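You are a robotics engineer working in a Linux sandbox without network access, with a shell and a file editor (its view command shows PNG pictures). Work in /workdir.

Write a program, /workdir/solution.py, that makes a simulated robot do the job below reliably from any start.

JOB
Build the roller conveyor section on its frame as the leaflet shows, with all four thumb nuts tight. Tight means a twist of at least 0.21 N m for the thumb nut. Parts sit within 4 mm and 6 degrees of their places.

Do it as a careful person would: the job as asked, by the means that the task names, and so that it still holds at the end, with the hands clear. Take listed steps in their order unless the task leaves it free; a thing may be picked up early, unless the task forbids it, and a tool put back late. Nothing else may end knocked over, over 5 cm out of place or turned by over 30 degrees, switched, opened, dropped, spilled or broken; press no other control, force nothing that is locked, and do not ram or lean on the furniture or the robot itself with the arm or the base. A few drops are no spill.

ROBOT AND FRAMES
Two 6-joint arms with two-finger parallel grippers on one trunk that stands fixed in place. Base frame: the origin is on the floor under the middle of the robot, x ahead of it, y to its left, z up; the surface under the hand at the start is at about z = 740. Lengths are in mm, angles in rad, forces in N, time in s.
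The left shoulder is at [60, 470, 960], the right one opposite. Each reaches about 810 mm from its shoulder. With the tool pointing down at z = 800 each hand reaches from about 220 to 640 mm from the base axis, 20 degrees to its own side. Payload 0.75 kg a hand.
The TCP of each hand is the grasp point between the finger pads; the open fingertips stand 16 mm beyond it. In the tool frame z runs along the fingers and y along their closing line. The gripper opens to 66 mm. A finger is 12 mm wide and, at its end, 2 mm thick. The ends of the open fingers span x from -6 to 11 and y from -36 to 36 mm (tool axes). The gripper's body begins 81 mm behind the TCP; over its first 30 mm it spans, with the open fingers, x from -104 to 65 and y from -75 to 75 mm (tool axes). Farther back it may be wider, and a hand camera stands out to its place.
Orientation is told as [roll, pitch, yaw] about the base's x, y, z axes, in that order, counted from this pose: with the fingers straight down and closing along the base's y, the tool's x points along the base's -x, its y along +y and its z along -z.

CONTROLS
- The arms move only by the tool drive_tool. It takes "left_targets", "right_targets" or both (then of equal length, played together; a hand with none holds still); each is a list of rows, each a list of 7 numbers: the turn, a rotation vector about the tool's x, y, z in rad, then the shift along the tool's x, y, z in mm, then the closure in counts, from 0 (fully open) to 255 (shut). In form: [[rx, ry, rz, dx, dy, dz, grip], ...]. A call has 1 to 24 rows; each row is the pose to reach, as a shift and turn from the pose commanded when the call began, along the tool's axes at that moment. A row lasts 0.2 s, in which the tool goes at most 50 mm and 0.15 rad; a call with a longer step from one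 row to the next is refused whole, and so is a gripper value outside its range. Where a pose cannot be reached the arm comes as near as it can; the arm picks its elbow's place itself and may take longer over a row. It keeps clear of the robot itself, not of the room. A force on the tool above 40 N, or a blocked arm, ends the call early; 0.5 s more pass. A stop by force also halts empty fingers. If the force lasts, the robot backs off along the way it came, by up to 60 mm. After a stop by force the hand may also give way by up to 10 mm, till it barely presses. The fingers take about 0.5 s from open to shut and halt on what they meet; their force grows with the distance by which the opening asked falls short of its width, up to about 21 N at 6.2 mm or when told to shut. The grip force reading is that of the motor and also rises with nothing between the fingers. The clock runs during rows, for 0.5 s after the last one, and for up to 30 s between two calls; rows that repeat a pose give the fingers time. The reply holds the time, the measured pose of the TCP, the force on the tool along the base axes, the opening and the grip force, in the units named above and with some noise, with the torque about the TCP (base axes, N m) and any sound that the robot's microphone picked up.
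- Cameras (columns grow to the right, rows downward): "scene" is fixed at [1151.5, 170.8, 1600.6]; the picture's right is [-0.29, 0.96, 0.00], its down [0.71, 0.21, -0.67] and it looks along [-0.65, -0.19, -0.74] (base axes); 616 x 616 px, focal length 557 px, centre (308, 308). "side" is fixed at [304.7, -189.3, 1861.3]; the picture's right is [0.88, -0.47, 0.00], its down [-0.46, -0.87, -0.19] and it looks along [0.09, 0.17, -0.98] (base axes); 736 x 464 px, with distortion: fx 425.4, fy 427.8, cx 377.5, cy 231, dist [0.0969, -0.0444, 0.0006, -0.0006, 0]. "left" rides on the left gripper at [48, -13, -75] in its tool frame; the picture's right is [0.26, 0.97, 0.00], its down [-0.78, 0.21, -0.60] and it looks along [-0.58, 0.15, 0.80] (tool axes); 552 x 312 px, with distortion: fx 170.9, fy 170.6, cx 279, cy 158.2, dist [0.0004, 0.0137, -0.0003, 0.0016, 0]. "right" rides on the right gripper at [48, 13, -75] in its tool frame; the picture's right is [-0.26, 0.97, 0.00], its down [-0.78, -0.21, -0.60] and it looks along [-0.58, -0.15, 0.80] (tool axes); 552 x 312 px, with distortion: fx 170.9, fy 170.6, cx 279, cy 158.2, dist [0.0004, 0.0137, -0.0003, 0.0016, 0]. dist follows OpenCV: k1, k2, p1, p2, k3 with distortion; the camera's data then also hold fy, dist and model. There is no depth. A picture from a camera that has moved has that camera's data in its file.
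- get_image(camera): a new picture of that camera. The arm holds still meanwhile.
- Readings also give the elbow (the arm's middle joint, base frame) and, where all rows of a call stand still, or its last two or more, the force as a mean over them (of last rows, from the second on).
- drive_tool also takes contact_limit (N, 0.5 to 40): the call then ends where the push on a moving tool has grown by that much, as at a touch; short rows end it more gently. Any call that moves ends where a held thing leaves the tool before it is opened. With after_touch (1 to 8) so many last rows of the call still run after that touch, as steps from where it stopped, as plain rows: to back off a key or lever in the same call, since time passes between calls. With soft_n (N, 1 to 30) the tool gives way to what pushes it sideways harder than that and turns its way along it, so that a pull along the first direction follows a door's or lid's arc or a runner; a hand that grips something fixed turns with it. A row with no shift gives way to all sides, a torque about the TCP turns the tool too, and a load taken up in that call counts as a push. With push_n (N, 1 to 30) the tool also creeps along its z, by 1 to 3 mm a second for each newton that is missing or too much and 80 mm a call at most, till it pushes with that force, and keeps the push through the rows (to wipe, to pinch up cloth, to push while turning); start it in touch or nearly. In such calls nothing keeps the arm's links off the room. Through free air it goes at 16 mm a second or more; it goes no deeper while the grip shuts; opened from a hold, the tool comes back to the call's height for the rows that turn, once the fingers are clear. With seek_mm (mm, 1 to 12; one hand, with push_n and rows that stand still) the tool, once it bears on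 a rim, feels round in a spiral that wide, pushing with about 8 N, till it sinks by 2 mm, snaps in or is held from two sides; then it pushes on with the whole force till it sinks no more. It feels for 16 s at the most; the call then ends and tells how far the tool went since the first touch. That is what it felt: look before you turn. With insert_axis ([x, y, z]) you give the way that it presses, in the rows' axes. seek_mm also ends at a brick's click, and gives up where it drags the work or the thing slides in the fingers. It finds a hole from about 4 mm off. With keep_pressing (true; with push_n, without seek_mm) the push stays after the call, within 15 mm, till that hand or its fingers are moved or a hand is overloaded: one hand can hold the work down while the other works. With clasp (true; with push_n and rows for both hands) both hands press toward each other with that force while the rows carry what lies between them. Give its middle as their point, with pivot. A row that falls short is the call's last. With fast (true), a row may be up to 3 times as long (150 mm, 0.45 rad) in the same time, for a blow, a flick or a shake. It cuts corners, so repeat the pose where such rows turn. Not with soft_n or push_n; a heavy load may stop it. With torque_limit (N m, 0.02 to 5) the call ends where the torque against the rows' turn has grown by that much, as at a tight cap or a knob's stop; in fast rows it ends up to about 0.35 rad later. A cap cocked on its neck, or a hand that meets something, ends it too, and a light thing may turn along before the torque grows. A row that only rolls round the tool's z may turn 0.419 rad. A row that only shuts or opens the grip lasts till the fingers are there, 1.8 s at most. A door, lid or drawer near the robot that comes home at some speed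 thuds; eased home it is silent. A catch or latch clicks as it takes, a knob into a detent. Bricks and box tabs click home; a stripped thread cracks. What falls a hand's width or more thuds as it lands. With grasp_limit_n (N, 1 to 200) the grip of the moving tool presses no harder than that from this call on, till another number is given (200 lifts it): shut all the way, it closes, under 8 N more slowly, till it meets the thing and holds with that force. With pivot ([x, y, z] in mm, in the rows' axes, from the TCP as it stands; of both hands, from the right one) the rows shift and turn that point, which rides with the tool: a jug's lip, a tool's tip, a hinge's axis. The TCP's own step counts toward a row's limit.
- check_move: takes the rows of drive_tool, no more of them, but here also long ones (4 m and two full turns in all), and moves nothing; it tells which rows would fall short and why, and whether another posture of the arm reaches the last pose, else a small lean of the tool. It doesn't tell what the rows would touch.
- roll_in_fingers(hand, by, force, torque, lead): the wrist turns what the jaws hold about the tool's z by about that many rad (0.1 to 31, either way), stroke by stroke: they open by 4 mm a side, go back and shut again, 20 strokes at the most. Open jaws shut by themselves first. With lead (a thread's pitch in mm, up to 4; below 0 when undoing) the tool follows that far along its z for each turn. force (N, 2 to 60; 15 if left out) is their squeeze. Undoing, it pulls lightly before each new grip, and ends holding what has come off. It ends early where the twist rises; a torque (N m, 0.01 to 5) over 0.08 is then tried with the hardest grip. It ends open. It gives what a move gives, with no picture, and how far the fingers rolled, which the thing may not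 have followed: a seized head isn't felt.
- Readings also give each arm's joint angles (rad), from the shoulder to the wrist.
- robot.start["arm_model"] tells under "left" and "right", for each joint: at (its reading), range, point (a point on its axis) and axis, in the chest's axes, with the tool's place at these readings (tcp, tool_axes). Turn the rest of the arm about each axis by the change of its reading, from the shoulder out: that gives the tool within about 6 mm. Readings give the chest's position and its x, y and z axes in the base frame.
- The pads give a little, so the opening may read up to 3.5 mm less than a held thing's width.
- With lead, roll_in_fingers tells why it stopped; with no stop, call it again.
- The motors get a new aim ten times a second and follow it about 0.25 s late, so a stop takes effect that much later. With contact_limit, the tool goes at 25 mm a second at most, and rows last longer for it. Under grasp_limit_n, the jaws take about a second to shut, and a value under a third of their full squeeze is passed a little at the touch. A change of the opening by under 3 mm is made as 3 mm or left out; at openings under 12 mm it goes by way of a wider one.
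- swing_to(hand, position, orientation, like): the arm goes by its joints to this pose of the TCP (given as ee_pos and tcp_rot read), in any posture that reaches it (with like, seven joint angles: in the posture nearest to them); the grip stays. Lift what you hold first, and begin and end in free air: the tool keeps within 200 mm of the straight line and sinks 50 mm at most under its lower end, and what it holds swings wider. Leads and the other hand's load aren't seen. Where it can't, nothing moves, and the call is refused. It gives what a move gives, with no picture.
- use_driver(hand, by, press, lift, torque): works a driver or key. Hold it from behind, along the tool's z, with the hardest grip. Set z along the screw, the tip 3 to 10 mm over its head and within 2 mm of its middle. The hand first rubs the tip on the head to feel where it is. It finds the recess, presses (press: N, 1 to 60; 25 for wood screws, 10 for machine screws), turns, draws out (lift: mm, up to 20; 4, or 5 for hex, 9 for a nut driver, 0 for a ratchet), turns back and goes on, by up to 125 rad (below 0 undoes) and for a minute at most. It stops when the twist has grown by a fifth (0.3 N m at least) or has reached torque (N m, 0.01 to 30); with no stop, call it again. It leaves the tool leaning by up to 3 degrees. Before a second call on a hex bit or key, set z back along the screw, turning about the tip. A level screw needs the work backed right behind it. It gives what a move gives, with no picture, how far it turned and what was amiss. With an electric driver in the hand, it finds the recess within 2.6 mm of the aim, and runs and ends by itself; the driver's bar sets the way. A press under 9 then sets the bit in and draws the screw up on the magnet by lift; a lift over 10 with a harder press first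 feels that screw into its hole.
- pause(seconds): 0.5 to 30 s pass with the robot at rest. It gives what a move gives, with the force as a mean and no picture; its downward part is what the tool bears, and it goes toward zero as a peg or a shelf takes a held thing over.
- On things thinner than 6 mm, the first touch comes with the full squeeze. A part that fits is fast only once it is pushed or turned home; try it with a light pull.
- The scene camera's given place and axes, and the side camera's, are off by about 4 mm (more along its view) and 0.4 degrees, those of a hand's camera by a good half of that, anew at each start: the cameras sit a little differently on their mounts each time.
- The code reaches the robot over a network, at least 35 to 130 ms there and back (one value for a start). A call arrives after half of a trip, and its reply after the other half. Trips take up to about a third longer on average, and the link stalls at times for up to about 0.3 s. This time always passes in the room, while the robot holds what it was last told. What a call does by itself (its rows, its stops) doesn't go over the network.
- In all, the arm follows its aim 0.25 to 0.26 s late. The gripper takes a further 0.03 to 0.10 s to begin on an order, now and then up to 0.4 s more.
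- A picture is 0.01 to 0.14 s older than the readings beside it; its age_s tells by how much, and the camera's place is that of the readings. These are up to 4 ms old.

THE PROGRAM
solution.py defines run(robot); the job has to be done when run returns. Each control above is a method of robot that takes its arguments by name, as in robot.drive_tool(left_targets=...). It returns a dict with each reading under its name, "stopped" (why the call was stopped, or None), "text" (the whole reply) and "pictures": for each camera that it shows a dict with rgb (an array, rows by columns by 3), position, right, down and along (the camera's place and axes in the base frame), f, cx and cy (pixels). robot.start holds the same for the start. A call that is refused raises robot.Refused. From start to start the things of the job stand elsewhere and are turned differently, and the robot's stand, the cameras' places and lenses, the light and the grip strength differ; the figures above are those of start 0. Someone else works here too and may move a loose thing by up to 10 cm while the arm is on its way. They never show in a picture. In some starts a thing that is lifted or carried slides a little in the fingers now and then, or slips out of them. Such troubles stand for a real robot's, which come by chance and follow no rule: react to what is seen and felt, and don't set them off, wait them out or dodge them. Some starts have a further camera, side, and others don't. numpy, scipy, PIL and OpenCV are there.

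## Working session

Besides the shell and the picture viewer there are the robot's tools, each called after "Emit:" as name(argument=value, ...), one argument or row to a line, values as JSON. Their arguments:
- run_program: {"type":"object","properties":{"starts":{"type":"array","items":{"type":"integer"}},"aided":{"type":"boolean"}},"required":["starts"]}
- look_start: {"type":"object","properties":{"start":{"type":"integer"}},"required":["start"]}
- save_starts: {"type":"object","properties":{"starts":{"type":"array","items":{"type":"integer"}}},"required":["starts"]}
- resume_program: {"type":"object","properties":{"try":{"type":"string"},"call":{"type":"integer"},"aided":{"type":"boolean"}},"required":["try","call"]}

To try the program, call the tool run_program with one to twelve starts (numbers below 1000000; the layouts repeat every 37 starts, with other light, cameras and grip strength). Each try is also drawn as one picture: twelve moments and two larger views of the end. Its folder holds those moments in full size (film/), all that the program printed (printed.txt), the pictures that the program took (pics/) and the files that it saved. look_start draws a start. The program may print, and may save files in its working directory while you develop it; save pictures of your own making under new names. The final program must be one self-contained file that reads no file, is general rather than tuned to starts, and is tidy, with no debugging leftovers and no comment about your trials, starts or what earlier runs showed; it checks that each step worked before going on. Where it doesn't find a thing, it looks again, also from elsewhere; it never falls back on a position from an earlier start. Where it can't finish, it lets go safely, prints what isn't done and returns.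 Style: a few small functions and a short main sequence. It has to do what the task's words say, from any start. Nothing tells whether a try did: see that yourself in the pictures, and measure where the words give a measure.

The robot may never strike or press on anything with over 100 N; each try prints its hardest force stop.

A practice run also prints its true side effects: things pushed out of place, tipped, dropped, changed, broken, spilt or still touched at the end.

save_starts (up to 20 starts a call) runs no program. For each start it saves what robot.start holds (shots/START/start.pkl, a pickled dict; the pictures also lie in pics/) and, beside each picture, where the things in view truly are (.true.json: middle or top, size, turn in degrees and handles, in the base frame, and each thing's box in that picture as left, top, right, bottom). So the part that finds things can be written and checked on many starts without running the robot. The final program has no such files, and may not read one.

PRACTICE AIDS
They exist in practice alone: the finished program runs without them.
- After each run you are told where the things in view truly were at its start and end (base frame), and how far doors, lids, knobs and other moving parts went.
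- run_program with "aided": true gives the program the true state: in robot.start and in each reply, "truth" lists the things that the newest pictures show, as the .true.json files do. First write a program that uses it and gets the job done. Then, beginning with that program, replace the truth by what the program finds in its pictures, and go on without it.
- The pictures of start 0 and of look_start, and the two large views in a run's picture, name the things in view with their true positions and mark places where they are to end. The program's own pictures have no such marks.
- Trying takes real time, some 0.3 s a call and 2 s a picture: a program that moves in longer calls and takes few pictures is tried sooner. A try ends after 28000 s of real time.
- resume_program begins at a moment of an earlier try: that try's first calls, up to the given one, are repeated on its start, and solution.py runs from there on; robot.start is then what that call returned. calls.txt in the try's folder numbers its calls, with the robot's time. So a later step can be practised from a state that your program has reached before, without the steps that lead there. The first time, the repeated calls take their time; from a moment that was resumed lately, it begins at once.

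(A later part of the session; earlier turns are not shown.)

```bash
cd /workdir && cat src/l_job.py src/m_main.py exp1.py shim.py release.py
```

```text
# ---------------------------------------------------------------- the job

EASY, AWKWARD = 4, 12     # costs of a carry


def slot(number):
    return at(0, SLOTS[number - 1], 40)


# What goes where, in the leaflet's order; a roller for a far slot may change hands in a nearer one.
STEPS = ([(SteelRoller, 'slot 5', slot(5), slot(3))] + [(SteelRoller, f'slot {k}', slot(k), None) for k in (3, 2, 1)]
         + [(BrakeRoller, 'slot 6', slot(6), slot(4)), (BrakeRoller, 'slot 4', slot(4), None)]
         + [(EndStop, 'its channel', at(0, CHANNEL, 51), None)]
         + [(Bar, name, at(x, 0, 56) @ turn(2, np.pi / 2), None) for name, x in (('the near rail', -STUD_X), ('the far rail', STUD_X))]
         + [(Nut, f'the stud at {x:+.0f}, {y:+.0f}', at(x, y, 72.5), None)
            for x, y in grid([-STUD_X, STUD_X], [-STUD_Y, STUD_Y])[[0, 2, 1, 3]]])


def occupant(cell, seat):
    return next((part for part in cell.parts if part.seat is not None and np.allclose(part.seat[:2], seat[:2])), None)


def nut_is_ready(cell, nut, arm):
    """Whether a nut lies clear of where the frame will go, and handy for an arm."""
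    return arm.side * nut.place[1] > 300 and best_spin(cell, arm, nut, nut.pose, grip_of(nut))[0] < 3


def nut_places(cell, nut, arm):
    """Bare places for a nut: the best ones beside an arm, and the best ones between the arms."""
    inland = cv2.erode(cell.bare.reshape(-1, 141).astype(np.uint8), np.ones((7, 7)), borderValue=0).ravel() > 0
    spots = cell.CHART[inland] + [0, 0, nut.rest]
    room = np.min([thing.distance(spots) for thing in cell.things if thing is not nut], 0)
    stretches = [np.hypot(*(spots - other.shoulder[:3, 3]).T[:2]) for other in cell.arms]
    beside = abs(stretches[cell.arms.index(arm)] - 380) / 5 + abs(spots[:, 1]) / 20 + 1000 * (arm.side * spots[:, 1] < 330)
    between = np.max(stretches, 0) / 5
    return [[at(*spot) for spot in spots[np.argsort(cost - np.minimum(room, 70))[:3]]] for cost in (beside, between)]


def ready_nuts(cell, due):
    """Lays each nut beside the arm that will fit it. Till they are due, those behind the frame may stay."""
    hands = [cell.arms[int(seat[1, 3] < 0)] for kind, _, seat, _ in STEPS if kind is Nut and not occupant(cell, seat)]
    nuts = sorted(cell.loose(Nut), key=lambda nut: nut.place[1])
    for nut, arm in sorted(zip(nuts, sorted(hands, key=lambda arm: arm.side)), key=lambda pair: -pair[0].place[1] * pair[1].side):
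        if (due or nut.place[0] < cell.home[0, 3] + RAIL_OUTSIDE + 20) and not nut_is_ready(cell, nut, arm):
            beside, between = nut_places(cell, nut, arm)
            if not move_part(cell, nut, beside, 8):
                if arm.side * nut.place[1] < 0:
                    move_part(cell, nut, between)
                move_part(cell, nut, beside)


def plan_fit(cell, part, seat, station):
    """The best way to carry a part to a seat if the frame stood at a station: cost, arm and grip."""
    pose = cell.frame.pose
    cell.set_frame(station)
    plan = plan_carry(cell, part, part.pose, station @ seat, isinstance(part, Nut))
    cell.set_frame(pose)
    return plan


def best_station(cell, part, seat):
    """The cost of fitting a part, and where the frame should stand for it; None if it may stay."""
    best = plan_fit(cell, part, seat, cell.frame.pose)[0], None
    if best[0] > EASY:
        x = max(cell.table_edge + RAIL_INSIDE + 10, 385)
        clear = [y for y in steps(120, 6) if way_is_clear(cell, flat(x, y, 0))]
        for y in {min(clear, key=lambda y: abs(y - wish)) for wish in (0, -45, 45, -90, 90) if clear}:
            cost = plan_fit(cell, part, seat, flat(x, y, 0))[0] + 1.5 + abs(y) / 90
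            if cost < best[0]:
                best = cost, flat(x, y, 0)
    return best


def make_room(cell, part):
    """Moves the roller that crowds another to an empty cradle."""
    crowding = [other for other in cell.loose(Roller) if other is not part and other.distance(part.place[None])[0] < 45]
    empty = [pose for pose in cell.cradles if all(other.distance(pose[None, :3, 3])[0] > 15 for other in cell.loose())]
    empty = [pose for pose in empty if part.distance(pose[None, :3, 3])[0] > 60]
    if crowding and empty:
        move_part(cell, min(crowding, key=lambda other: other.place[0]), sorted(empty, key=lambda pose: pose[0, 3]))


def drag_clear(cell, part, seat, dearest):
    """Drags a bar away from the frame if from there it can be fitted at a bearable cost."""
    pose, rim, best = part.pose, part.rim(), (dearest, None)
    others = [thing for thing in cell.things if thing is not part]
    margins = [min(thing.distance(rim).min() - 1, 15) for thing in others]
    for shift in grid([-50, 0, 50, 100], np.sign((part.place - cell.frame.place)[1]) * np.array([30, 60, 90, 125]), [0]):
        sweep = np.vstack([rim + share * shift for share in np.linspace(0.2, 1, 5)])
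        if part.place[0] + shift[0] > cell.table_edge + 110 and all(
                thing.distance(sweep).min() > margin for thing, margin in zip(others, margins)):
            part.pose = at(*shift) @ pose
            best = min(best, (best_station(cell, part, seat)[0] + abs(shift).sum() / 60, at(*shift)), key=lambda way: way[0])
    part.pose = pose
    if best[1] is not None:
        drag(cell, part, best[1])


def choose_part(cell, kind, seat):
    """The loose part of a kind that is nearest to a seat; of the bars, another one if that is hard to get at."""
    parts = sorted(cell.loose(kind), key=lambda part: part.distance((cell.frame.pose @ seat)[None, :3, 3])[0]
                   + 1000 * (kind is Nut and part.place[1] * seat[1, 3] < 0))
    return min(parts, key=lambda part: max(best_station(cell, part, seat)[0], AWKWARD)) if kind is Bar else parts[0]


def fit_part(cell, kind, seat, halfway):
    """Brings a part of a kind to a seat, sliding the frame nearer first if that helps."""
    part = occupant(cell, seat) or halfway is not None and occupant(cell, halfway) or choose_part(cell, kind, seat)
    cost, station = best_station(cell, part, seat)
    if cost > AWKWARD and part.seat is None:
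        if halfway is not None:
            return fit_part(cell, kind, halfway, None)
        if isinstance(part, Roller):
            make_room(cell, part)
        elif isinstance(part, Bar):
            drag_clear(cell, part, seat, cost - 6)
        cost, station = best_station(cell, part, seat)
    if station is not None:
        slide_frame(cell, station, 2)
    cost, arm, grip = plan_fit(cell, part, seat, cell.frame.pose)
    if not arm:
        raise Trouble(f'no arm can bring the {part.name} to its place')
    LOG('FIT', part.name, seat[:2, 3], arm.name, '%.1f' % cost, np.degrees(np.arcsin(grip[2, 0])), grip[:3, 3])
    if part is occupant(cell, seat):
        take(cell, arm, part, grip)
    else:
        pick(cell, arm, part, grip)
        put_in_frame(cell, arm, seat)
    if part.needs_turning:
        tighten(cell, arm, seat)
    leave_in_frame(cell, arm)


def left_to_do(cell):
    return [step for step in STEPS if not occupant(cell, step[2]) or occupant(cell, step[2]).needs_turning]


def build(cell):
    while left_to_do(cell):
        kind, _, seat, halfway = left_to_do(cell)[0]
        ready_nuts(cell, kind is Nut)
        fit_part(cell, kind, seat, halfway)
        CHECKPOINT(cell)
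    put_frame_back(cell)
    if not cell.check_seats(cell.parts):
        raise Trouble('a part has left its place')


def frame_is_away(cell):
    return cell.home is not None and bool(np.linalg.norm(cell.frame.place - cell.home[:3, 3]) > 20)


def put_frame_back(cell):
    if frame_is_away(cell):
        slide_frame(cell, cell.home, 3)


def give_back(cell, arm):
    """Takes the held part back to where it came from."""
    pose, seat, _ = arm.held.origin
    if seat is None:
        put_down(cell, arm, pose)
    else:
        put_in_frame(cell, arm, seat)
        leave_in_frame(cell, arm)


def lower_back(cell, arm):
    """For a part that sits too badly to be placed: the hand returns to where it took it and lowers it gently."""
    _, arm.held.seat, tool = arm.held.origin
    carry(cell, arm, arm.raised(tool, tool[2, 3] + 50))
    arm.move(tool, stride=5, learn=False)
    let_go(arm, arm.held.size[1] + PLAYS[1])


def free_hands(cell):
    """Puts back or lets go of whatever the hands hold, and moves them out of the way."""
    for arm in cell.arms:
        part = arm.held
        if part and part.seat is None:
            if not holds(arm, part.size[1]):
                part.seat = part.bound_for
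            elif not attempt(cell, lambda _: give_back(cell, arm)) and arm.held:
                lower_back(cell, arm)
        if arm.held or arm.opening == 0:
            let_go(arm, min(arm.width + 12, OPEN))
    for arm in cell.arms:
        arm.park()


def attempt(cell, *actions):
    """Does one thing after another. Tells whether all went well."""
    try:
        for action in actions:
            action(cell)
    except (Trouble, cell.robot.Refused) as trouble:
        print('Setback:', trouble)
        LOG('TROUBLE', trouble)
        return False
    return True


def run(robot):
    finish(Cell(robot))


def finish(cell):
    setbacks = collections.Counter()
    while not attempt(cell, free_hands, Cell.explore, build, free_hands):
        setbacks[len(left_to_do(cell))] += 1
        if max(setbacks.values()) == 5:
            attempt(cell, free_hands, put_frame_back)
            attempt(cell, free_hands)
            undone = [f'{kind.name} to {place}' for kind, place, _, _ in left_to_do(cell)]
            print('Not done:', '; '.join(undone + ['frame to where it stood'] * frame_is_away(cell)))
            return
from hooks import *
RESUME=None; FREE=False; STOP=False
def run(robot):
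    robot=Spy(robot); log=open('log.txt','w')
    def fmt(v):
        if isinstance(v,(float,np.floating)): return '%.2f'%v
        if isinstance(v,(tuple,list)): return '('+' '.join(map(fmt,v))+')'
        if isinstance(v,np.ndarray) and v.shape in((2,),(3,)): return str(v.round(1))
        if isinstance(v,np.ndarray) and v.shape==(6,): return str((v*[57.3,57.3,57.3,1,1,1]).round(1))
        return str(v)
    conv.LOG=lambda *a: print(robot.n,*map(fmt,a),file=log,flush=True); robot.log=conv.LOG
    conv.CHECKPOINT=lambda cell: dump(cell,'s%d.pkl'%robot.n)
    if FREE:
        og=conv.gauge_nut
        def gauge(cell,arm,seat,aim):
            r=og(cell,arm,seat,aim); conv.LOG('free'); conv.withstands_pull(arm); return r
        conv.gauge_nut=gauge
    if STOP:
        osl=conv.slide_frame
        def sl(*a):
            osl(*a); raise SystemExit
        conv.slide_frame=sl
    film=Film(robot); t=time.process_time()
    try:
        if RESUME:
            def miss(f):
                c,n=pickle.load(open('/workdir/runs/'+f,'rb'))
                return sum(abs(np.delete(robot.start[a.name+'_joint angles'],2)-a.joints).sum() for a in c.arms)
            cell=restore(robot,'/workdir/runs/'+min(RESUME,key=miss))
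            for p in cell.parts: p.__dict__.setdefault('bound_for',None)
            if not attempt(cell,build,free_hands): conv.finish(cell)
        else: conv.run(robot)
    except SystemExit: pass
    finally: film.flush(); print('calls',robot.n,'cpu %.0f'%(time.process_time()-t))
import sys
sys.path.insert(0,'/workdir')
from exp1 import run
"""dev: builds the self-contained solution.py from src"""
import re,glob,sys
s=''.join(open(f).read() for f in sorted(glob.glob('/workdir/src/[a-y]_*.py')))
s=s.replace("LOG = CHECKPOINT = lambda *values: None\n\n\n","")
s=re.sub(r"\n +else:\n +LOG\([^\n]*\)(?=\n\n)","",s)
s=re.sub(r"\n +(LOG|CHECKPOINT)\([^\n]*\)(?=\n)","",s)
s=s.replace("def run(robot):\n    finish(Cell(robot))\n\n\ndef finish(cell):\n","def run(robot):\n    cell = Cell(robot)\n")
s=re.sub(r"\n+(# -{20,} [^\n]*)\n+",r"\n\n\n\1\n\n",s)
s=re.sub(r"\n{4,}","\n\n\n",s)
assert 'LOG' not in s and 'CHECKPOINT' not in s
compile(s,'solution.py','exec')
open(sys.argv[1] if len(sys.argv)>1 else '/workdir/solution.py','w').write(s)
```

```bash
cd /workdir && cat src/i_handle.py && cat hooks.py && cat rep.sh
```

```text
# ---------------------------------------------------------------- picking and placing

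HELD_SPREAD = (0.01, 0.1, 0.012, 4, 0.8, 3)
VIEWS_DIFFER = np.diag(np.repeat([0.003, 0.5], 3) ** 2)


def descend(arm, pose):
    """Goes down through what should be free air."""
    arm.move(pose, stride=8, learn=False)
    if arm.pose[2, 3] > pose[2, 3] + 12:
        raise Trouble(f'the {arm.name} hand met something on its way down')


def holds(arm, width):
    return width - 5 < arm.width < width + 3


def sight(cell, arm, part, tool):
    """Measures a part's place from just above the tool pose that will take it."""
    vantage = tool @ at(np.clip(part.size[0] / 2 - 25, 0, 85), 0, -60)
    cell.make_way(arm)
    arm.rise()
    arm.opening = OPEN
    arm.travel(arm.raised(vantage, part.place[2] + part.pinch + 85))
    view, before = cell.look(arm), part.pose
    part.quality = refit(view, part, cell.things, 4.5, (1e-3, 1e-3, 0.015, 2, 2, 0.5))
    LOG('sight', part.name, '%.2f' % part.quality, step_between(before, part.pose))
    if part.quality < 0.4:
        part.pose = before
        raise Trouble(f'the {part.name} is not where it was')


def still_there(cell, arm, part):
    before = part.pose
    quality = refit(cell.picture(arm), part, cell.things, 0, (1e-3, 1e-3, 0.015, 2, 2, 0.5))
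    LOG('still', part.name, '%.2f' % quality, step_between(before, part.pose))
    part.pose = before
    return quality > 0.2


def take(cell, arm, part, grip):
    """Closes the fingers on a part."""
    spin = best_spin(cell, arm, part, part.pose, grip)[1]
    sight(cell, arm, part, part.pose @ spin @ inverse(grip))
    tool = part.pose @ spin @ inverse(grip)
    arm.opening = best_opening(cell, arm, part, tool)
    arm.move(arm.raised(tool @ at(z=-50), tool[2, 3] + 50))
    arm.move(tool @ at(z=-30), stride=8)
    arm.settle(tool @ at(z=-30), 1.0)
    if not still_there(cell, arm, part):
        raise Trouble(f'the {part.name} has been moved')
    descend(arm, tool)
    arm.settle(tool, 1.0)
    arm.set_fingers(0)
    if not holds(arm, part.size[1]):
        raise Trouble(f'the fingers missed the {part.name}')
    arm.held, arm.grip = part, inverse(arm.pose) @ part.pose @ spin
    arm.grip[:3, :3], arm.grip[1, 3] = grip[:3, :3], 0


def pick(cell, arm, part, grip):
    """Takes a part and lifts it clear."""
    take(cell, arm, part, grip)
    part.origin, part.seat, part.bound_for = (part.pose, part.seat, arm.pose), None, None
    arm.move(at(z=part.entry + 12) @ arm.pose, stride=8, learn=False)


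def carry(cell, arm, pose):
    """Takes the held part to a pose. Where it could swing into the leaflet, it goes round nearer the robot."""
    limit = cell.leaflet.front(TRAVEL - 45) - max(arm.held.size[0] / 2 + abs(arm.grip[0, 3]), 60) - 20
    arm.rise()
    for end in (arm.pose, arm.raised(pose, TRAVEL)):
        if end[0, 3] > limit:
            LOG('round', end[:2, 3], limit)
            arm.move(at(limit - end[0, 3]) @ end)
    arm.travel(pose)


def fit_slipped(view, arm):
    """Fits a held part that may have slid or tipped between the pads."""
    part = arm.held
    seen, edges_at, pads = inverse(view.pose) @ part.pose, part.edges_in(view, view.hands), inverse(arm.grip) @ PAD
    fit = view.fit(seen, edges_at, HELD_SPREAD, (3, 2.5, 2, 1.5, 1.5))
    if not len(edges_at(seen)):
        return fit
    slips = [pads @ at(x, 0, z) @ turn(1, tip) @ inverse(pads) for x, z, tip in grid(steps(15, 1.5), steps(12, 1.5), steps(0.3, 0.03))]
    slid = view.best_match(seen @ np.array(slips), edges_at(seen), 0.8, part.marks(inverse(seen)[:3, 3]))
    other = view.fit(slid, edges_at, HELD_SPREAD, (2.5, 2, 1.5, 1.5))
    LOG('slip?', fit[2:], other[2:], step_between(seen, fit.pose), step_between(fit.pose, other.pose))
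    return other if other.count > 1.15 * fit.count + 2 else fit


def see_held(cell, arm):
    """Measures how the part sits in the hand. All but a nut also need the other hand's view from the side."""
    part, other, views = arm.held, cell.other(arm), []
    cell.carry_along()
    if not isinstance(part, Nut):
        cell.calibration.loosen(1)
        views.append(cell.look_from(other, part.place + [-40, 190 * other.side, 120], part.place - [0, 0, 15], -0.8 * other.side, 6))
    views.append(cell.look(arm))
    if not holds(arm, part.size[1]):
        raise Trouble(f'the {part.name} has slipped from the fingers')
    fit = fit_slipped(views[0], arm)
    pose, spread = views[0].pose @ fit.pose, np.linalg.inv(2 * np.linalg.inv(fit.information) + VIEWS_DIFFER)
    if isinstance(part, Nut) and np.linalg.norm(step_between(part.pose, pose)[:3]) < 0.12:
        pose[:3, :3], spread = part.pose[:3, :3], (1e-3, 1e-3, 1e-3, 3, 1, 1.5)
    own = views[-1].fit(inverse(views[-1].pose) @ pose, part.edges_in(views[-1], []), spread, (3, 2.5, 2, 1.5))
    LOG('held', views[-1].shows_frame, own[2:], step_between(part.pose, views[-1].pose @ own.pose), np.sqrt(np.diag(np.linalg.inv(own.information))))
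    arm.grip = inverse(arm.pose) @ views[-1].pose @ own.pose


def let_go(arm, opening):
    """Takes the pressure off, opens the fingers and draws them straight back."""
    arm.held = None
    arm.relax()
    arm.set_fingers(opening)
    back = arm.pose @ at(z=-40)
    arm.move(arm.raised(back, back[2, 3]), stride=10, learn=False)


def leave_on_table(cell, arm):
    part, pose = arm.held, arm.pose @ arm.grip
    if not holds(arm, part.size[1]):
        raise Trouble(f'the {part.name} has slipped from the fingers')
    part.pose = flat(*pose[:2, 3], yaw_of(pose), TABLE + part.rest)
    let_go(arm, best_opening(cell, arm, part, arm.pose))


def put_down(cell, arm, goal):
    """Lays the held part on the table or on its stand."""
    part = arm.held
    spin = best_spin(cell, arm, part, goal, arm.grip)[1]
    if spin is None:
        raise Trouble(f'the {part.name} cannot be put down there')
    carry(cell, arm, at(z=35) @ goal @ spin @ inverse(arm.grip))
    if part.stand:
        see_held(cell, arm)
    tool = goal @ spin @ inverse(arm.grip)
    arm.settle(at(z=25) @ tool, 1.2)
    arm.move(at(z=-4) @ tool, stride=6, learn=False)
    leave_on_table(cell, arm)


def drag(cell, part, shift):
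    """Drags a part over the table. As it is not lifted, it may be held far from its middle."""
    grips = [grip_of(part, lean, (along, 0)) for along in steps(120, 20) for lean in LEANS if lean <= part.steepest]
    cost, arm, grip = min(((best_spin(cell, arm, part, part.pose, grip)[0] + abs(grip[0, 3]) / 40, arm, grip)
                           for arm in cell.arms for grip in grips), key=lambda way: way[0])
    LOG('drag', part.place, shift[:2, 3], arm.name, cost, np.degrees(np.arcsin(grip[2, 0])), grip[:3, 3])
    if cost == np.inf:
        raise Trouble(f'no hand can get at the {part.name}')
    take(cell, arm, part, grip)
    part.origin = part.pose, None, arm.pose
    arm.move(shift @ at(z=2) @ arm.pose, stride=6, learn=False)
    leave_on_table(cell, arm)


def move_part(cell, part, goals, dearest=np.inf):
    """Carries a loose part to the first of some poses that one arm can take it to at a bearable cost. Tells whether it did."""
    for goal in goals:
        cost, arm, grip = plan_carry(cell, part, part.pose, goal)
        if cost < dearest:
            LOG('move', part.name, part.place, goal[:3, 3], arm.name, cost)
            pick(cell, arm, part, grip)
            put_down(cell, arm, goal)
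            return True
    return False
"""dev hooks"""
import conv, pickle, time, numpy as np, cv2, os, sys
from conv import *
np.set_printoptions(precision=2,suppress=True,linewidth=170)
class Spy:
    def __init__(s,robot): s.r=robot; s.start=robot.start; s.Refused=robot.Refused; s.n=0; s.F=[]; s.last=robot.start; s.log=print; s.watch(robot.start.get('truth') or [])
    def hands(s): return [(s.last[h+'_gripper_width'],np.array(s.last[h+'_ee_pos'])) for h in ('left','right')]
    def watch(s,truth):
        s.truth=truth; known=s.__dict__.setdefault('known',{})
        for t in truth:
            c=np.array(t['centre'],float); L=known.setdefault(t['name'],[])
            if not any(np.linalg.norm(c-o)<2.5 for o in L):
                L.append(c)
                if s.n>0 and not (any(w<40 and np.linalg.norm(c-p)<75 for w,p in s.hands()) or 'leaflet' in t['name'] and len(L)==1 or min(w for w,p in s.hands())>30 and max(w for w,p in s.hands())<45): s.log('TRUTH',t['name'],c.round(0),t.get('yaw'),t.get('tilt'))
    def __getattr__(s,k):
        f=getattr(s.r,k)
        def g(**kw):
            s.__dict__.get("before",int)(); s.n+=1; r=f(**kw); s.last={**s.last,**r}
            if k=='drive_tool':
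                for h in('left','right'):
                    if h+'_targets' in kw: s.F.append((r[h+'_joint angles'][3],np.linalg.norm(r[h+'_wrist_force'])))
            if k!='get_image':
                ff=s.__dict__.get('ff') or open('forces.txt','w'); s.ff=ff
                for h in('left','right'):
                    if h+'_targets' in kw or kw.get('hand')==h: print(s.n,k[:5],h[0],len(kw.get(h+'_targets',[])),'p',np.round(r[h+'_ee_pos']),'F',np.round(r[h+'_wrist_force']),'M',np.round(r[h+'_moment'],1),'w',r[h+'_gripper_width'],'q',np.delete(r[h+'_joint angles'],2).round(2),file=ff,flush=True)
            if r.get('truth'): s.watch(r['truth'])
            if r.get('stopped'): s.log('STOP',k,r['stopped'][:90])
            for l in r['text'].split('\n'):
                if 'sound' in l.lower() or 'hear' in l.lower(): s.log('SOUND',l[:150])
            return r
        return g
def overlay(v,things,k=2):
    im=cv2.resize((v.rgb*(.6+.4*v.usable[...,None])+(1-v.usable[...,None])*[0,25,0]).clip(0,255).astype(np.uint8)[:,:,::-1],None,fx=k,fy=k,interpolation=cv2.INTER_CUBIC)
    for t in things:
        if not hasattr(t,'edges'): continue
        T=inverse(v.pose)@t.pose; E=t.edges_in(v,things)(T)
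        if len(E):
            uv,n,ok=v.outline(T,E)
            for u in uv[ok]: cv2.circle(im,tuple(((u+.5)*k*16-8).astype(int)),14,(255,0,255) if isinstance(t,Frame) else (0,255,0),-1,cv2.LINE_AA,4)
    return im
def dump(cell,name):
    r=cell.robot; cell.robot=None
    for a in cell.arms: a.robot=None
    pickle.dump((cell,r.n),open(name,'wb')); cell.robot=r
    for a in cell.arms: a.robot=r
def restore(robot,path):
    cell,n=pickle.load(open(path,'rb')); cell.robot=robot; robot.n=n
    for a in cell.arms: a.robot=robot
    return cell
class Film:
    """keeps an overlay of each picture, drawn just before the next robot call"""
    def __init__(s,robot):
        s.ims=[]; s.v=None; orig=Cell.picture; ff=Cell.fit_frame
        def pic(c,arm):
            s.flush(); s.cell=c; s.v=orig(c,arm); s.n=robot.n; s.seen=None; return s.v
        def fit(c,v,*a):
            r=ff(c,v,*a); s.seen=r; return r
        Cell.picture=pic; Cell.fit_frame=fit; robot.before=s.flush
    def flush(s):
        if s.v is None: return
        c=s.cell; F=Frame(s.v.pose@s.seen[0] if s.seen else c.frame.pose)
        c.carry_along(); im=overlay(s.v,[F]+c.parts+s.v.hands,1.45); cv2.putText(im,'%d'%s.n+(' %.2f/%d'%s.seen[2:] if s.seen else ''),(5,20),0,.6,(255,255,255),2); s.v=None
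        cv2.imwrite('o%04d.jpg'%s.n,im)

def forces(robot):
    F=np.array(robot.F); print('force by elbow',[(lo,round(F[m,1].max())) for lo,hi in zip((0,.5,.6,.7,.8,1,1.5),(.5,.6,.7,.8,1,1.5,4)) if (m:=(F[:,0]>=lo)&(F[:,0]<hi)).any()])
def patch(cell):
    c=cell.calibration; c.sightings=[(a,j,s@at(z=-2),r,e) for a,j,s,r,e in c.sightings]
    for _ in range(3): c.improve()
    cell.frame.pose=flat(*c.places[-1])
def brief(r):
    keep=[l for l in r['text'].split('\n') if not any(k in l for k in ('left_','chest','_elbow','joint angles','tcp_rot','ee_pos'))]
    return ' | '.join(keep)
#!/bin/bash
# dev: short report of a batch
for d in /workdir/runs/$1_*; do echo == $(basename $d) $(tail -1 $d/printed.txt); grep -e TROUBLE -e unsettled -e SOUND -e seek -e STOP $d/log.txt | grep -v 'sank and bears' | cut -c1-120 | head -${2:-10}
python3 - $d/log.txt <<'P'
import sys,re
n=0;out=[]
for l in open(sys.argv[1]):
    w=l.split()
    if len(w)<2: continue
    if w[1]=='touch': n+=1
    if w[1]=='catch':
        v=[float(x) for x in re.findall(r'-?\d+\.\d*',l)]; out.append('t%d %.1f>%.1f'%(n,v[2],v[5])); n=0
    if w[1]=='pull': out.append('p'+w[2][:-1])
    if w[1]=='leaflet' and not out: out.append(' '.join(w[1:]))
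    if w[1]=='round': out.append('round')
    if w[1]=='tighten':
        i=w.index('|'); t=[float(x) for x in w[2:i]]; out.append('n%d %.2f+%s w%s;'%(len(t),max(sum(t[k:k+3])/3 for k in range(len(t))),w[i+1],w[i+3][:4]))
print('  ',' '.join(out))
P
done; date
```

```bash
cd /workdir && cat src/g_cell.py src/d_things.py
```

```text
# Places from which a hand looks at the frame: ahead, to its own side and up from the frame's middle, and its yaw.
VANTAGES = [(-130, 70, 220, 0), (-60, 180, 220, -1.2), (-20, 90, 190, 0)]


class Cell:
    """The arms, the frame, the parts and the bare places of the table, as the hand cameras have shown them."""
    CHART = grid(np.arange(205, 1000, 10), np.arange(-700, 701, 10), [TABLE])

    def __init__(self, robot):
        self.robot = robot
        self.arms = [Arm(robot, 'left'), Arm(robot, 'right')]
        self.frame = Frame(flat(520, 20, 0))
        self.leaflet = Leaflet(flat(900, 0, 0))
        self.calibration = None
        self.home = None                                                 # where the frame stood at first
        self.cradles, self.stands = [], []
        self.parts = []
        self.fixtures = [Fixture(at(0, 0, 810), (376, 1220, 52))]      # the robot's own plate
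        self.bare = np.zeros(len(self.CHART), bool)
        self.ease = 4.0                                                  # how far the near rail is raised to slide lightly

    @property
    def things(self):
        return [self.frame, self.leaflet] + self.parts + self.fixtures

    def loose(self, kind=Part):
        return [part for part in self.parts if isinstance(part, kind) and part.seat is None]

    def seated(self):
        return [part for part in self.parts if part.seat is not None]

    def make_way(self, arm):
        for other in self.arms:
            if other is not arm and not other.parked and not other.held:
                other.park()

    def picture(self, arm):
        self.carry_along()
        view = View(self.robot.get_image(camera=arm.name)['pictures'][arm.name], arm.eye(arm.pose))
        view.hands = [Hand(other.pose) for other in self.arms if other is not arm and other.held]
        mask_fingers(view, arm.pose, arm.width)
        return view

    def frame_edges(self, view, with_parts):
        """The function that gives the frame's edges left in sight and, if asked, those of the parts on it."""
        def edges_at(seen):
            riders = [(type(part)(view.pose @ seen @ part.seat), part.seat) for part in self.seated()]
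            others = [rider for rider, _ in riders] + self.loose() + view.hands
            edges = [self.frame.edges_in(view, others)(seen)]
            for rider, seat in riders * with_parts:
                own = rider.edges_in(view, others + [Frame(view.pose @ seen)])(seen @ seat)
                edges.append(np.c_[apply(seat, own[:, :3]), own[:, 3:] @ seat[:3, :3].T])
            return np.vstack(edges)
        return edges_at

    def frame_marks(self, view):
        """Points of the frame and of the parts on it that should show in some colour."""
        marks = []
        for thing, seat in [(self.frame, np.eye(4))] + [(part, part.seat) for part in self.seated()]:
            for points, colour in thing.marks(apply(inverse(thing.pose), view.pose[:3, 3])):
                others = [part for part in self.seated() if part is not thing]
                marks.append((apply(seat, points[in_sight(view, apply(thing.pose, points), others)]), colour))
        return marks

    def fit_frame(self, view, search):
        """Fits the frame where it is expected and, if that suits the picture better, up to `search` mm from there."""
        coarse = search > 20
        seen, edges_at = inverse(view.pose) @ self.frame.pose, self.frame_edges(view, coarse)
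        spread, stride = np.repeat([0.01 + min(search, 40) / 1000, 3 + min(search, 40) / 3], 3), 6 if coarse else 2
        reaches = (7, 7, 5, 4, 3, 2.5, 2, 2) if coarse else (4, 3, 2.5, 2, 2)
        fit = view.fit(seen, edges_at, spread, reaches)
        if search and len(edges_at(seen)):
            poses = poses_around(seen, steps(search, stride), steps(search, stride), steps(search / 300, stride / 200))
            other = view.fit(view.best_match(poses, edges_at(seen), stride / 4, self.frame_marks(view)), edges_at, spread, reaches)
            if other.count > 1.04 * fit.count + 4:
                return other
        return fit

    def look(self, arm, search=0):
        """Takes a picture. Where the frame shows, it improves the calibration and the frame's place."""
        view = self.picture(arm)
        seen, information, share, count = self.fit_frame(view, search)
        view.shows_frame = share > 0.6 and count > (80 if search > 20 else 50 if search else 30)
        if view.shows_frame:
            if not self.calibration:
                pose = view.pose @ seen
                self.frame.pose = flat(*pose[:2, 3], yaw_of(pose))
                self.calibration = Calibration(self.arms, self.frame)
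            self.calibration.add(arm, seen, information)
            view.pose = arm.eye(arm.pose)
            self.carry_along()
        return view

    def set_frame(self, pose):
        self.frame.pose = pose
        for part in self.seated():
            part.pose = pose @ part.seat

    def carry_along(self):
        """Brings the poses of the parts on the frame and in the hands up to date."""
        self.set_frame(self.frame.pose)
        for arm in self.arms:
            if arm.held:
                arm.held.pose = arm.pose @ arm.grip

    def other(self, arm):
        return self.arms[arm is self.arms[0]]

    @property
    def busier_arm(self):
        return min(self.arms, key=lambda arm: arm.parked)

    def look_from(self, arm, position, target, yaw, search=0):
        """Looks at a point from as near to a position as the arm can get."""
        self.make_way(arm)
        position, inward = np.array(position, float), np.r_[330, 400 * arm.side, position[2]] - position
        for share in np.arange(0, 1, 0.03):
            pose = at(*position + share * inward) @ turn(2, yaw) @ DOWN
            ahead, wanted = pose[:3, :3] @ [-0.26, 0.12 * arm.side, 0.96], target - arm.eye(pose)[:3, 3]
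            pose[:3, :3] = cv2.Rodrigues(np.cross(ahead, wanted / np.linalg.norm(wanted)))[0] @ pose[:3, :3]
            if arm.solve(pose) is not None:
                break
        arm.travel(arm.raised(pose, pose[2, 3]))
        return self.look(arm, search)

    def find_frame(self):
        """Looks for the frame from high up, from one place after another."""
        if self.calibration:
            self.calibration.loosen(60)
        for (y, yaw), arm in itertools.product(((120, 0), (250, -0.7), (0, 0.5)), self.arms):
            x = self.frame.place[0]
            if self.look_from(arm, (x - 170, y * arm.side, 1060), self.frame.place, yaw * arm.side, 150).shows_frame:
                return
        raise Trouble('the frame was not found')

    def sight_frame(self, arm, doubt):
        """Measures the frame's place anew when it may have moved by some mm. Returns the picture."""
        self.calibration.loosen(doubt)
        for x, y, z, yaw in VANTAGES:
            middle = self.frame.place
            view = self.look_from(arm, middle + [x, y * arm.side, z], middle + [0, 0, 30], yaw * arm.side, 4 + doubt)
            if view.shows_frame:
                return view
        raise Trouble('the frame is not where it was')

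    def calibrate(self, arm):
        """Looks at the frame from all round, at first from far off."""
        k, shown = arm.side, 0
        for x, y, z, yaw in ((-170, 100, 300, 0), (-60, 230, 220, -1.4), (-150, 60, 170, 0.7), (-20, 120, 260, -2.2),
                             (-100, 150, 140, -0.7), (-200, 380, 190, -0.6)):
            middle = self.frame.place
            shown += self.look_from(arm, middle + [x, y * k, z], middle + [0, 20 * k, 30], yaw * k, 48 if shown < 2 else 8).shows_frame
        if shown < 4:
            raise Trouble(f'the {arm.name} camera did not show the frame often enough')

    def survey(self, arm, kinds, shift=(0, 0)):
        """Looks over the arm's half of the table for loose parts and bare places."""
        k, found = arm.side, []
        for x, y, ahead, yaw in ((-170, 60, 30, 0), (-50, 100, 150, 0), (-30, 330, 0, -1.4), (0, 330, 120, 0), (-130, 350, 40, 0)):
            below = self.home[:3, 3] + [x + shift[0], y * k + shift[1], 0]
            view = self.look_from(arm, below + [0, 0, 320], below + [ahead, 0, 0], yaw * k)
            pixels = view.project(self.CHART)
            self.bare |= view.sees(pixels) & (sample(view.coloured(is_table), pixels[None])[0] > 0.9)
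            found += [part for kind in kinds for part in parts_in(view, kind, self.frame)]
        return found

    def take_stock(self):
        """Finds the loose parts anew, and looks from other places while any is missing."""
        self.parts = self.seated()
        self.bare[:] = False
        for shift in ((0, 0), (70, 60), (-60, -60)):
            found = [part for arm in self.arms for part in self.survey(arm, self.missing(), shift)]
            for part in sorted(found, key=lambda part: -part.quality):
                room = all(other.distance(part.spine()).min() > 5 for other in self.parts)
                if room and type(part) in self.missing():
                    self.parts.append(part)
            if not self.missing():
                return
        raise Trouble('not found: ' + ', '.join(kind.name for kind in self.missing()))

    def find_leaflet(self):
        """It stands beyond the frame where no table top has shown, with bare table before and beside it."""
        poses = poses_around(self.home @ at(190), steps(100, 10), steps(250, 10), steps(0.4, 0.04))
        chart = self.bare.reshape(-1, 141).astype(np.float32)

        def bare_share(points):
            cells = (points @ poses[:, :3, :3].transpose(0, 2, 1) + poses[:, None, :3, 3] - self.CHART[0]) / 10
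            return sample(chart, cells[..., 1::-1]).mean(1)

        under = grid([8, 25, 45], steps(200, 20), [0])
        around = np.vstack([grid([-10], steps(220, 20), [0]), grid([0, 15, 30, 45], [-222, 222], [0])])
        self.leaflet.pose = poses[(bare_share(around) - 3 * bare_share(under)).argmax()]
        LOG('leaflet', (self.leaflet.pose @ at(96.5))[:2, 3], np.degrees(yaw_of(self.leaflet.pose)), self.table_edge)

    def missing(self):
        return [kind for kind in KINDS if sum(isinstance(part, kind) for part in self.parts) < kind.count]

    @property
    def table_edge(self):
        """Where the table begins in front of the robot."""
        xs, counts = np.unique(self.CHART[self.bare & (abs(self.CHART[:, 1]) < 450), 0], return_counts=True)
        return xs[counts > 20].min() - 5

    def shows_in_seat(self, view, part):
        seat = self.frame.pose @ part.seat
        quality = refit(view, part, self.things, 0, (0.02, 0.02, 0.03, 2, 2, 2))
        miss, part.pose = step_between(seat, part.pose), seat
        LOG('seated', part.name, '%.2f' % quality, miss, self.frame.place[:2])
        return view.shows_frame and quality > 0.35 and np.linalg.norm(miss[3:]) < 4

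    def check_seats(self, parts):
        """Looks from one place after another till these parts have shown in their seats. Tells whether all did."""
        self.calibration.loosen(3)
        for arm, (x, y, z, yaw) in itertools.product((self.busier_arm, self.other(self.busier_arm)), VANTAGES):
            if parts:
                middle = self.frame.place
                view = self.look_from(arm, middle + [x, y * arm.side, z], middle + [0, 0, 30], yaw * arm.side, 7)
                parts = [part for part in parts if not self.shows_in_seat(view, part)]
        for part in parts:
            part.seat = None
        return not parts

    def explore(self):
        """Finds where everything is. The first time it also calibrates the arms and notes where things belong."""
        self.find_frame()
        if self.home is None:
            for arm in self.arms:
                self.calibrate(arm)
            self.home = self.frame.pose.copy()
        self.check_seats(self.seated())
        self.take_stock()
        self.find_leaflet()
        if not self.stands:
            self.cradles = [part.pose for part in self.loose(Roller)]
            self.stands = [Fixture(flat(*part.place[:2], yaw_of(part.pose), TABLE + part.stand[2] / 2), part.stand)
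                           for part in self.parts if part.stand]
            self.fixtures += self.stands
        CHECKPOINT(self)

# ---------------------------------------------------------------- the things and their shapes

# The frame's own axes: x across it and away from the robot, y towards slot 1, z up from the table.
RAIL_TOP, RAIL_END, RAIL_INSIDE, RAIL_OUTSIDE = 48.0, 170.0, 72.0, 105.0
SLOTS = 135.0 - 50 * np.arange(6)
STUD_X, STUD_Y, STUD_TOP = 89.0, 110.0, 74.0
CHANNEL = -152.0
CROSS_MEMBERS = [(138, 166), (-4, 24), (-166, -138)]


def segment(start, end, count):
    """Edge points along a line, each with the edge's direction."""
    start, span = np.array(start, float), np.subtract(end, start, dtype=float)
    shares = (np.arange(count)[:, None] + 0.5) / count
    return np.c_[start + shares * span, np.tile(span / np.linalg.norm(span), (count, 1))]


def circle(centre, axis, radius, count):
    angles = np.arange(count) * 2 * np.pi / count
    u, v = np.eye(3)[(axis + 1) % 3], np.eye(3)[(axis + 2) % 3]
    cosine, sine = np.cos(angles)[:, None], np.sin(angles)[:, None]
    return np.c_[centre + radius * (cosine * u + sine * v), cosine * v - sine * u]


def flanks(start, end, radius, eye, count):
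    """The two lines that bound a cylinder as seen from the eye."""
    line = segment(start, end, count)
    axis, to_eye = line[0, 3:], eye - np.array(start)
    to_eye = to_eye - axis * (to_eye @ axis)
    distance = max(np.linalg.norm(to_eye), radius + 1)
    lean, to_eye = radius / distance, to_eye / distance
    return np.vstack([line + np.r_[radius * (lean * to_eye + k * np.sqrt(1 - lean ** 2) * np.cross(axis, to_eye)), 0, 0, 0]
                      for k in (-1, 1)])


def box(xs, ys, zs):
    return np.sort(np.array([xs, ys, zs], float)).T


class Thing:
    """A rigid thing: its pose, the boxes that fill it, and the edges that it shows."""
    boxes = np.zeros((0, 2, 3))

    def __init__(self, pose):
        self.pose = pose

    @property
    def place(self):
        return self.pose[:3, 3]

    def hides(self, points, eye, inset=0.15):
        """Which points, in the thing's own axes, it hides from the eye."""
        sight = (eye - points)[:, None] + 1e-9
        first = (self.boxes[:, 0] + inset - points[:, None]) / sight
        second = (self.boxes[:, 1] - inset - points[:, None]) / sight
        enter, leave = np.minimum(first, second).max(2), np.maximum(first, second).min(2)
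        return ((enter < leave) & (leave > 0) & (enter < 1)).any(1)

    def distance(self, points):
        """How far points in the base frame are from the thing."""
        local = apply(inverse(self.pose), points)[:, None]
        beyond = np.maximum(self.boxes[:, 0] - local, local - self.boxes[:, 1])
        return (np.linalg.norm(np.maximum(beyond, 0), axis=2) + np.minimum(beyond.max(2), 0)).min(1)

    def rim(self):
        """Points all round the thing, halfway up."""
        (x0, y0, z0), (x1, y1, z1) = self.boxes[0]
        xs, ys, zs = np.linspace(x0, x1, 30), np.linspace(y0, y1, 10), [(z0 + z1) / 2]
        return apply(self.pose, np.vstack([grid(xs, [y0, y1], zs), grid([x0, x1], ys, zs)]))

    def edges_in(self, view, others):
        """The function that gives the edges left in sight when the thing has a pose in the camera's axes."""
        def edges_at(pose):
            edges = self.edges(inverse(pose)[:3, 3])
            for other in others:
                if other is not self and len(edges):
                    to_other = inverse(other.pose) @ view.pose
                    edges = edges[~other.hides(apply(to_other @ pose, edges[:, :3]), to_other[:3, 3], -1)]
            return edges
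        return edges_at


def frame_shape():
    edges, boxes = [], []
    top, wall, under = RAIL_TOP, 84.2, 34.7
    lands = np.r_[RAIL_END, np.c_[SLOTS + 6.4, SLOTS - 6.4].ravel(), -RAIL_END]
    for s in (-1, 1):
        inside, outside = s * RAIL_INSIDE, s * RAIL_OUTSIDE
        edges += [segment([outside, -RAIL_END, z], [outside, RAIL_END, z], n) for z, n in ((top, 60), (under, 40))]
        edges += [segment([inside, a, 4], [inside, b, 4], 11) for a, b in ((-130, -10), (30, 130))]
        edges += [segment([inside + s, y, top], [s * wall - s, y, top], 3) for y in lands[1:-1]]
        edges += [segment([s * wall, y - 4, top], [s * wall, y + 4, top], 2) for y in SLOTS]
        for a, b in zip(lands[::2], lands[1::2]):
            edges.append(segment([inside, a - 2, top], [inside, max(b, -136) + 2, top], 7 if b > CHANNEL else 2))
            boxes.append(box([inside, s * wall + s], [a, b], [4, top]))
        boxes += [box([inside, s * wall], [-RAIL_END, RAIL_END], [4, 36]),
                  box([s * wall, outside], [-RAIL_END, RAIL_END], [under, top])]
        for k in (-1, 1):
            y = k * RAIL_END
            edges += [segment([inside + s, y, top], [outside - s, y, top], 10),
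                      segment([inside, y, 8], [inside, y, top - 2], 8),
                      segment([outside, y, under + 1], [outside, y, top - 1], 3)]
            boxes += [box([s * 63, inside], [CHANNEL + k * 5.8, CHANNEL + k * 8.8], [7, top]),
                      box(s * STUD_X + np.array([-2.8, 2.8]), k * STUD_Y + np.array([-2.8, 2.8]), [top, STUD_TOP])]
    for a, b in CROSS_MEMBERS:
        edges += [segment([-62, y, 6.9], [62, y, 6.9], 24) for y in (a, b)]
        boxes.append(box([-RAIL_INSIDE, RAIL_INSIDE], [a, b], [4, 6.9]))
    return np.vstack(edges), np.array(boxes)


class Frame(Thing):
    straight_edges, boxes = frame_shape()

    def edges(self, eye):
        studs = [flanks([x, y, RAIL_TOP + 3], [x, y, STUD_TOP - 3], 3.9, eye, 8)
                 for x, y in grid([-STUD_X, STUD_X], [-STUD_Y, STUD_Y])]
        edges = np.vstack([self.straight_edges] + studs)
        return edges[~self.hides(edges[:, :3], eye)]

    @staticmethod
    def marks(_):
        rails = grid([-95, 95], np.linspace(-160, 160, 17), [RAIL_TOP])
        members = grid(np.linspace(-40, 40, 5), np.mean(CROSS_MEMBERS, 1), [7])
        windows = grid([-30, 0, 30], [-100, -70, -40, 55, 80, 105], [0])
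        return [(rails, is_steel), (members, is_steel), (windows, is_table)]


class Fixture(Thing):
    """Something that the hands only have to keep away from."""

    def __init__(self, pose, size):
        super().__init__(pose)
        self.boxes = np.array([[-np.array(size) / 2, np.array(size) / 2]])


class Leaflet(Thing):
    """The card that leans back on its easel. Its origin is the middle of its lower edge, and x points behind it."""
    half_width, slope = 210.0, 0.58
    boxes = np.array([box([0.58 * z, 193], [-210, 210], [z, z + 26.5]) for z in np.arange(0, 265, 26.5)])

    def front(self, height):
        """The least x that it reaches at a height."""
        return apply(self.pose, grid([self.slope * (height - TABLE)], [-self.half_width, self.half_width], [0]))[:, 0].min()


def box_edges(size, gap):
    """The twelve edges of a box, left off within `gap` of its corners."""
    edges = []
    for axis, (a, b) in itertools.product(range(3), grid([-0.5, 0.5], [-0.5, 0.5])):
        if size[axis] > 2 * gap:
            middle = np.roll([0, a, b], axis) * size
            span = np.eye(3)[axis] * (size[axis] / 2 - gap)
            edges.append(segment(middle - span, middle + span, int(np.sqrt(size[axis]) * 2)))
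    return np.vstack(edges)


def contrast(first, second):
    return (first - second) / (first + second + 20)


def is_table(r, g, b):
    return contrast(b, r) > 0.25


def is_steel(r, g, b):
    return (abs(contrast(r, b)) < 0.2) & (abs(contrast(r, g)) < 0.1) & (g > 70)


def is_pin(r, g, b):
    return (abs(contrast(r, b)) < 0.25) & (r > 60)


def is_brass(r, g, b):
    """Yellowish, or nearly white where it mirrors a lamp."""
    return (contrast(r, b) > 0.1) & (r > 85) | (r > 160)


class Part(Thing):
    """A part to be fitted. It has its origin in its middle, and the fingers close along its y axis."""
    size = None
    rest = None           # height of its middle where it lies ready
    leeway = 0.8          # doubt about its place, in mm, that a good sighting may leave
    pinch = None          # height at which the pads take it, above its middle
    offsets = [(0, 0)]    # how far along it and further up they may take it instead
    steepest = 35         # how far the hand may lean along it, in degrees
    entry = None          # how far above its seat it first meets the frame
    stand = None          # size of the stand that it lies ready on
    needs_turning = False
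    spins = [np.eye(4), turn(2, np.pi)]       # turns that leave it looking the same

    def __init__(self, pose):
        super().__init__(pose)
        self.boxes = np.array([[-self.size / 2, self.size / 2]])
        self.seat = None      # its pose in the frame's axes once it lies there
        self.origin = None    # its pose and seat and the tool's pose when it was last picked up
        self.bound_for = None      # the seat that it is being put into
        self.quality = self.doubt = 0.0

    def spine(self):
        reach = (self.size[0] - self.size[1]) / 2
        return apply(self.pose, grid(np.linspace(-reach, reach, 1 + int(reach / 5)), [0], [0]))

    @classmethod
    def footprint(cls, x, y):
        """Weights for a map of its colour, seen from above: plus on the part, minus beside it and past its ends."""
        (length, width), x, y = cls.size[:2] / 2, abs(x), abs(y)
        inside = (x < length - 3) & (y < cls.core)
        beside = (x < length) & (abs(y - width - 10) < 4)
        beyond = (abs(x - length - 7) < 4) & (y < cls.core)
        return inside / inside.sum() - 0.5 * beside / beside.sum() - 0.25 * beyond / beyond.sum()


class Roller(Part):
    size = np.array([138.0, 30, 30])
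    rest, heights, core = 21.0, [21], 9
    pinch, offsets, entry = -2, [(0, 0), (-12, 0), (-12, 3), (-24, 3)], 23
    stand = (120, 46, 3)
    spins = [spin @ turn(0, roll) for spin in Part.spins for roll in np.radians(np.arange(-30, 31, 3))]

    def edges(self, eye):
        sides = flanks([-62, 0, 0], [62, 0, 0], 15, eye, 20)
        edges = [sides[np.linalg.norm(sides[:, :3] - eye, axis=1) < self.sides_show]]
        for s in (-1, 1):
            rim = circle([s * 66.5, 0, 0], 0, 15, 48)
            pin = np.vstack([flanks([s * 72, 0, 0], [s * 80, 0, 0], 3.1, eye, 5), circle([s * 81, 0, 0], 0, 3.1, 8)])
            if s * eye[0] < 69:
                share = (s * 69 - pin[:, :1]) / (eye[0] - pin[:, :1])
                pin = pin[np.linalg.norm(pin[:, 1:3] + share * (eye[1:] - pin[:, 1:3]), axis=1) > 16]
            edges += [rim[rim[:, 1:3] @ eye[1:] > 9 * np.linalg.norm(eye[1:])], pin]
        return np.vstack(edges)

    def marks(self, eye):
        facing = np.r_[0, eye[1:]] / np.linalg.norm(eye[1:])
        pins = grid([x for x in (-79, -77, -75, 75, 77, 79) if np.sign(x) * eye[0] > 69 - 0.4 * eye @ facing], [0], [0])
        body = [(segment([-55, 0, 0], [55, 0, 0], 23)[:, :3] + 15 * facing, self.colour)]
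        return body + [(pins.reshape(-1, 3) + 3 * facing, is_pin)] * (self.seat is None)

    def distance(self, points):
        local = apply(inverse(self.pose), points)
        beyond = np.c_[abs(local[:, 0]) - 69, np.hypot(local[:, 1], local[:, 2]) - 15]
        return np.linalg.norm(np.maximum(beyond, 0), axis=1) + np.minimum(beyond.max(1), 0)


class SteelRoller(Roller):
    name, count = 'steel roller', 4
    sides_show = 105      # from farther off, its mirror finish blends with the table
    colour = staticmethod(is_steel)


class BrakeRoller(Roller):
    name, count = 'brake roller', 2
    sides_show = np.inf

    @staticmethod
    def colour(r, g, b):
        return (contrast(r, g) > 0.3) & (contrast(g, b) < 0.2)


class EndStop(Part):
    name, count = 'end stop', 1
    size = np.array([141.0, 6, 88])
    rest, heights, core, leeway = 49.0, [35, 60, 86], 2.5, 2.0
    pinch, steepest, entry, stand = 30, 25, 41, (80, 34, 24)
    outline = np.vstack([box_edges(size, 8)] + [segment([x, -2, 44], [x, 2, 44], 3) for x in (-70.5, 70.5)])

    @staticmethod
    def colour(r, g, b):
        return (contrast(r, g) > 0.1) & (contrast(r, b) > 0.3) & (g > 1.25 * b)

    def edges(self, eye):
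        edges = self.outline[self.outline[:, 2] + self.place[2] > TABLE + 19]
        return edges[~self.hides(edges[:, :3], eye)]

    def marks(self, eye):
        return [(grid(np.linspace(-60, 60, 9), [3 * np.sign(eye[1])], [5, 20, 35]), self.colour)]


class Bar(Part):
    name, count = 'guide bar', 2
    size = np.array([300.0, 30, 16])
    rest, heights, core = 8.0, [3, 14], 11
    pinch, offsets, steepest, entry = 4, [(0, 0), (-12, 0), (-24, 0), (-36, 0)], 40, 26
    outline = np.vstack([box_edges(size, 2)] + [circle([x, 0, 8], 2, 5, 16) for x in (-STUD_Y, STUD_Y)])

    @staticmethod
    def colour(r, g, b):
        return (contrast(g, b) > 0.12) & (contrast(r, g) < 0.18) & (g > 60)

    def edges(self, eye):
        return self.outline[~self.hides(self.outline[:, :3], eye)]

    def marks(self, eye):
        return [(grid(np.linspace(-140, 140, 15), [-9, 9], [8]), self.colour)]


class Nut(Part):
    name, count = 'thumb nut', 4
    size = np.array([30.0, 30, 17])
    rest, heights = 8.5, [16]
    pinch, offsets, steepest, entry = 3.5, [(-3.5, 0)], 50, 10
    needs_turning = True
    spins = [turn(2, yaw) for yaw in np.arange(24) * np.pi / 12]

    @staticmethod
    def colour(r, g, b):
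        return (abs(contrast(r, b)) < 0.25) & (g < 145)

    @classmethod
    def footprint(cls, x, y):
        inside, around = abs(np.hypot(x, y) - 11) < 2, abs(np.hypot(x, y) - 22) < 3
        return inside / inside.sum() - 0.75 * around / around.sum()

    def edges(self, eye):
        return np.vstack([circle([0, 0, 7.5], 2, 7, 32), circle([0, 0, 7.5], 2, 4, 16), circle([0, 0, 7], 2, 14.4, 24)])

    def marks(self, eye):
        return [(circle([0, 0, 8], 2, 10.5, 12)[:, :3], self.colour), (circle([0, 0, 7.5], 2, 5.5, 12)[:, :3], is_brass)]

    def distance(self, points):
        local = apply(inverse(self.pose), points)
        beyond = np.c_[abs(local[:, 2]) - 8.5, np.hypot(local[:, 0], local[:, 1]) - 15]
        return np.linalg.norm(np.maximum(beyond, 0), axis=1) + np.minimum(beyond.max(1), 0)


KINDS = [SteelRoller, BrakeRoller, EndStop, Bar, Nut]

# A finger's cross-sections: z, least and greatest x, and its inner and outer face beyond half the opening.
FINGER = np.array([[-70, -32, 20.5, 6, 26], [-64, -30, 22, 6, 25], [-56, -27, 27.5, 5.5, 25], [-48, -24, 28.5, 5, 25],
                   [-38, -20, 21.5, 4, 22.5], [-20, -13, 15.5, 2.8, 16.5], [0, -6, 12, 1.5, 8], [16, -1.3, 8, 0.2, 2]])


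def finger_section(z, opening):
    low, high, inner, outer = (np.interp(z, FINGER[:, 0], column) for column in FINGER.T[1:])
    return grid([low, high], [opening / 2 + inner, opening / 2 + outer], [z])


class Hand(Thing):
    """A hand that holds a part, as far as it hides things from the other hand's camera."""
    boxes = np.array([box([-10, 14], [-27, 27], [-10, 16]), box([-22, 23], [-39, 39], [-40, -10]),
                      box([-32, 29], [-42, 42], [-70, -40]), box([-104, 65], [-75, 75], [-250, -70])])


def hand_points(opening, side):
    """Points on the outside of a hand, in the tool's axes."""
    finger = np.vstack([finger_section(z, opening) for z in (16, 12, 8, 4, 0, -4, -8, -13, -19, -26, -35, -45, -55, -65)])
    finger = np.vstack([finger, (finger[1::4] + finger[3::4]) / 2])
    body = [grid(np.linspace(-33, 22, 6), np.linspace(-75, 75, 21), [-70]),
            grid([-33, 22], [-75, -50, 50, 75], [-90, -110]), grid([37, 48, 60], np.linspace(-25, 0, 5) * side, [-63, -88]),
            grid([-104, -88, -72, -56], np.linspace(-35, 35, 9), [-81]), grid([-104, 50], [-45, 0, 45], [-130, -170])]
    return np.vstack([finger, finger * [1, -1, 1]] + body)


def mask_fingers(view, tool, opening):
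    levels, mask = FINGER[:, 0], np.zeros(view.usable.shape, np.uint8)
    for upper, lower, s in ((a, b, s) for a, b in zip(levels, levels[1:]) for s in (-1, 1)):
        corners = np.vstack([finger_section(z, opening) for z in (upper, lower)]) * [1, s, 1]
        cv2.fillConvexPoly(mask, cv2.convexHull(view.project(apply(tool, corners)).clip(-9999, 9999).astype(np.int32)), 1)
    view.usable *= cv2.dilate(mask, np.ones((9, 9))) == 0
```

```bash
cd /workdir && ls runs | tail -60 | tr '\n' ' '; echo; for d in runs/*; do if grep -q '^[0-9]* free' $d/log.txt 2>/dev/null; then echo $d; fi; done
```

```text
041_start48 042_start44 043_start44 044_start44 045_start44 046_start44 047_start46 047_start49 047_start51 047_start52 047_start53 047_start54 048_start46 048_start51 049_start55 049_start56 049_start57 049_start59 049_start60 049_start61 049_start62 049_start63 049_start64 049_start65 049_start66 049_start67 050_start63 050_start64 050_start66 050_start67 051_start103 051_start68 051_start69 051_start70 051_start71 051_start72 051_start73 051_start74 051_start78 051_start86 051_start87 051_start89 052_start78 053_start73 054_start75 054_start76 054_start77 054_start79 054_start80 054_start81 054_start82 054_start83 054_start84 054_start85 054_start88 054_start90 055_start76 055_start85 056_start85 057_start85 
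runs/050_start63
runs/050_start64
runs/050_start66
runs/050_start67
```

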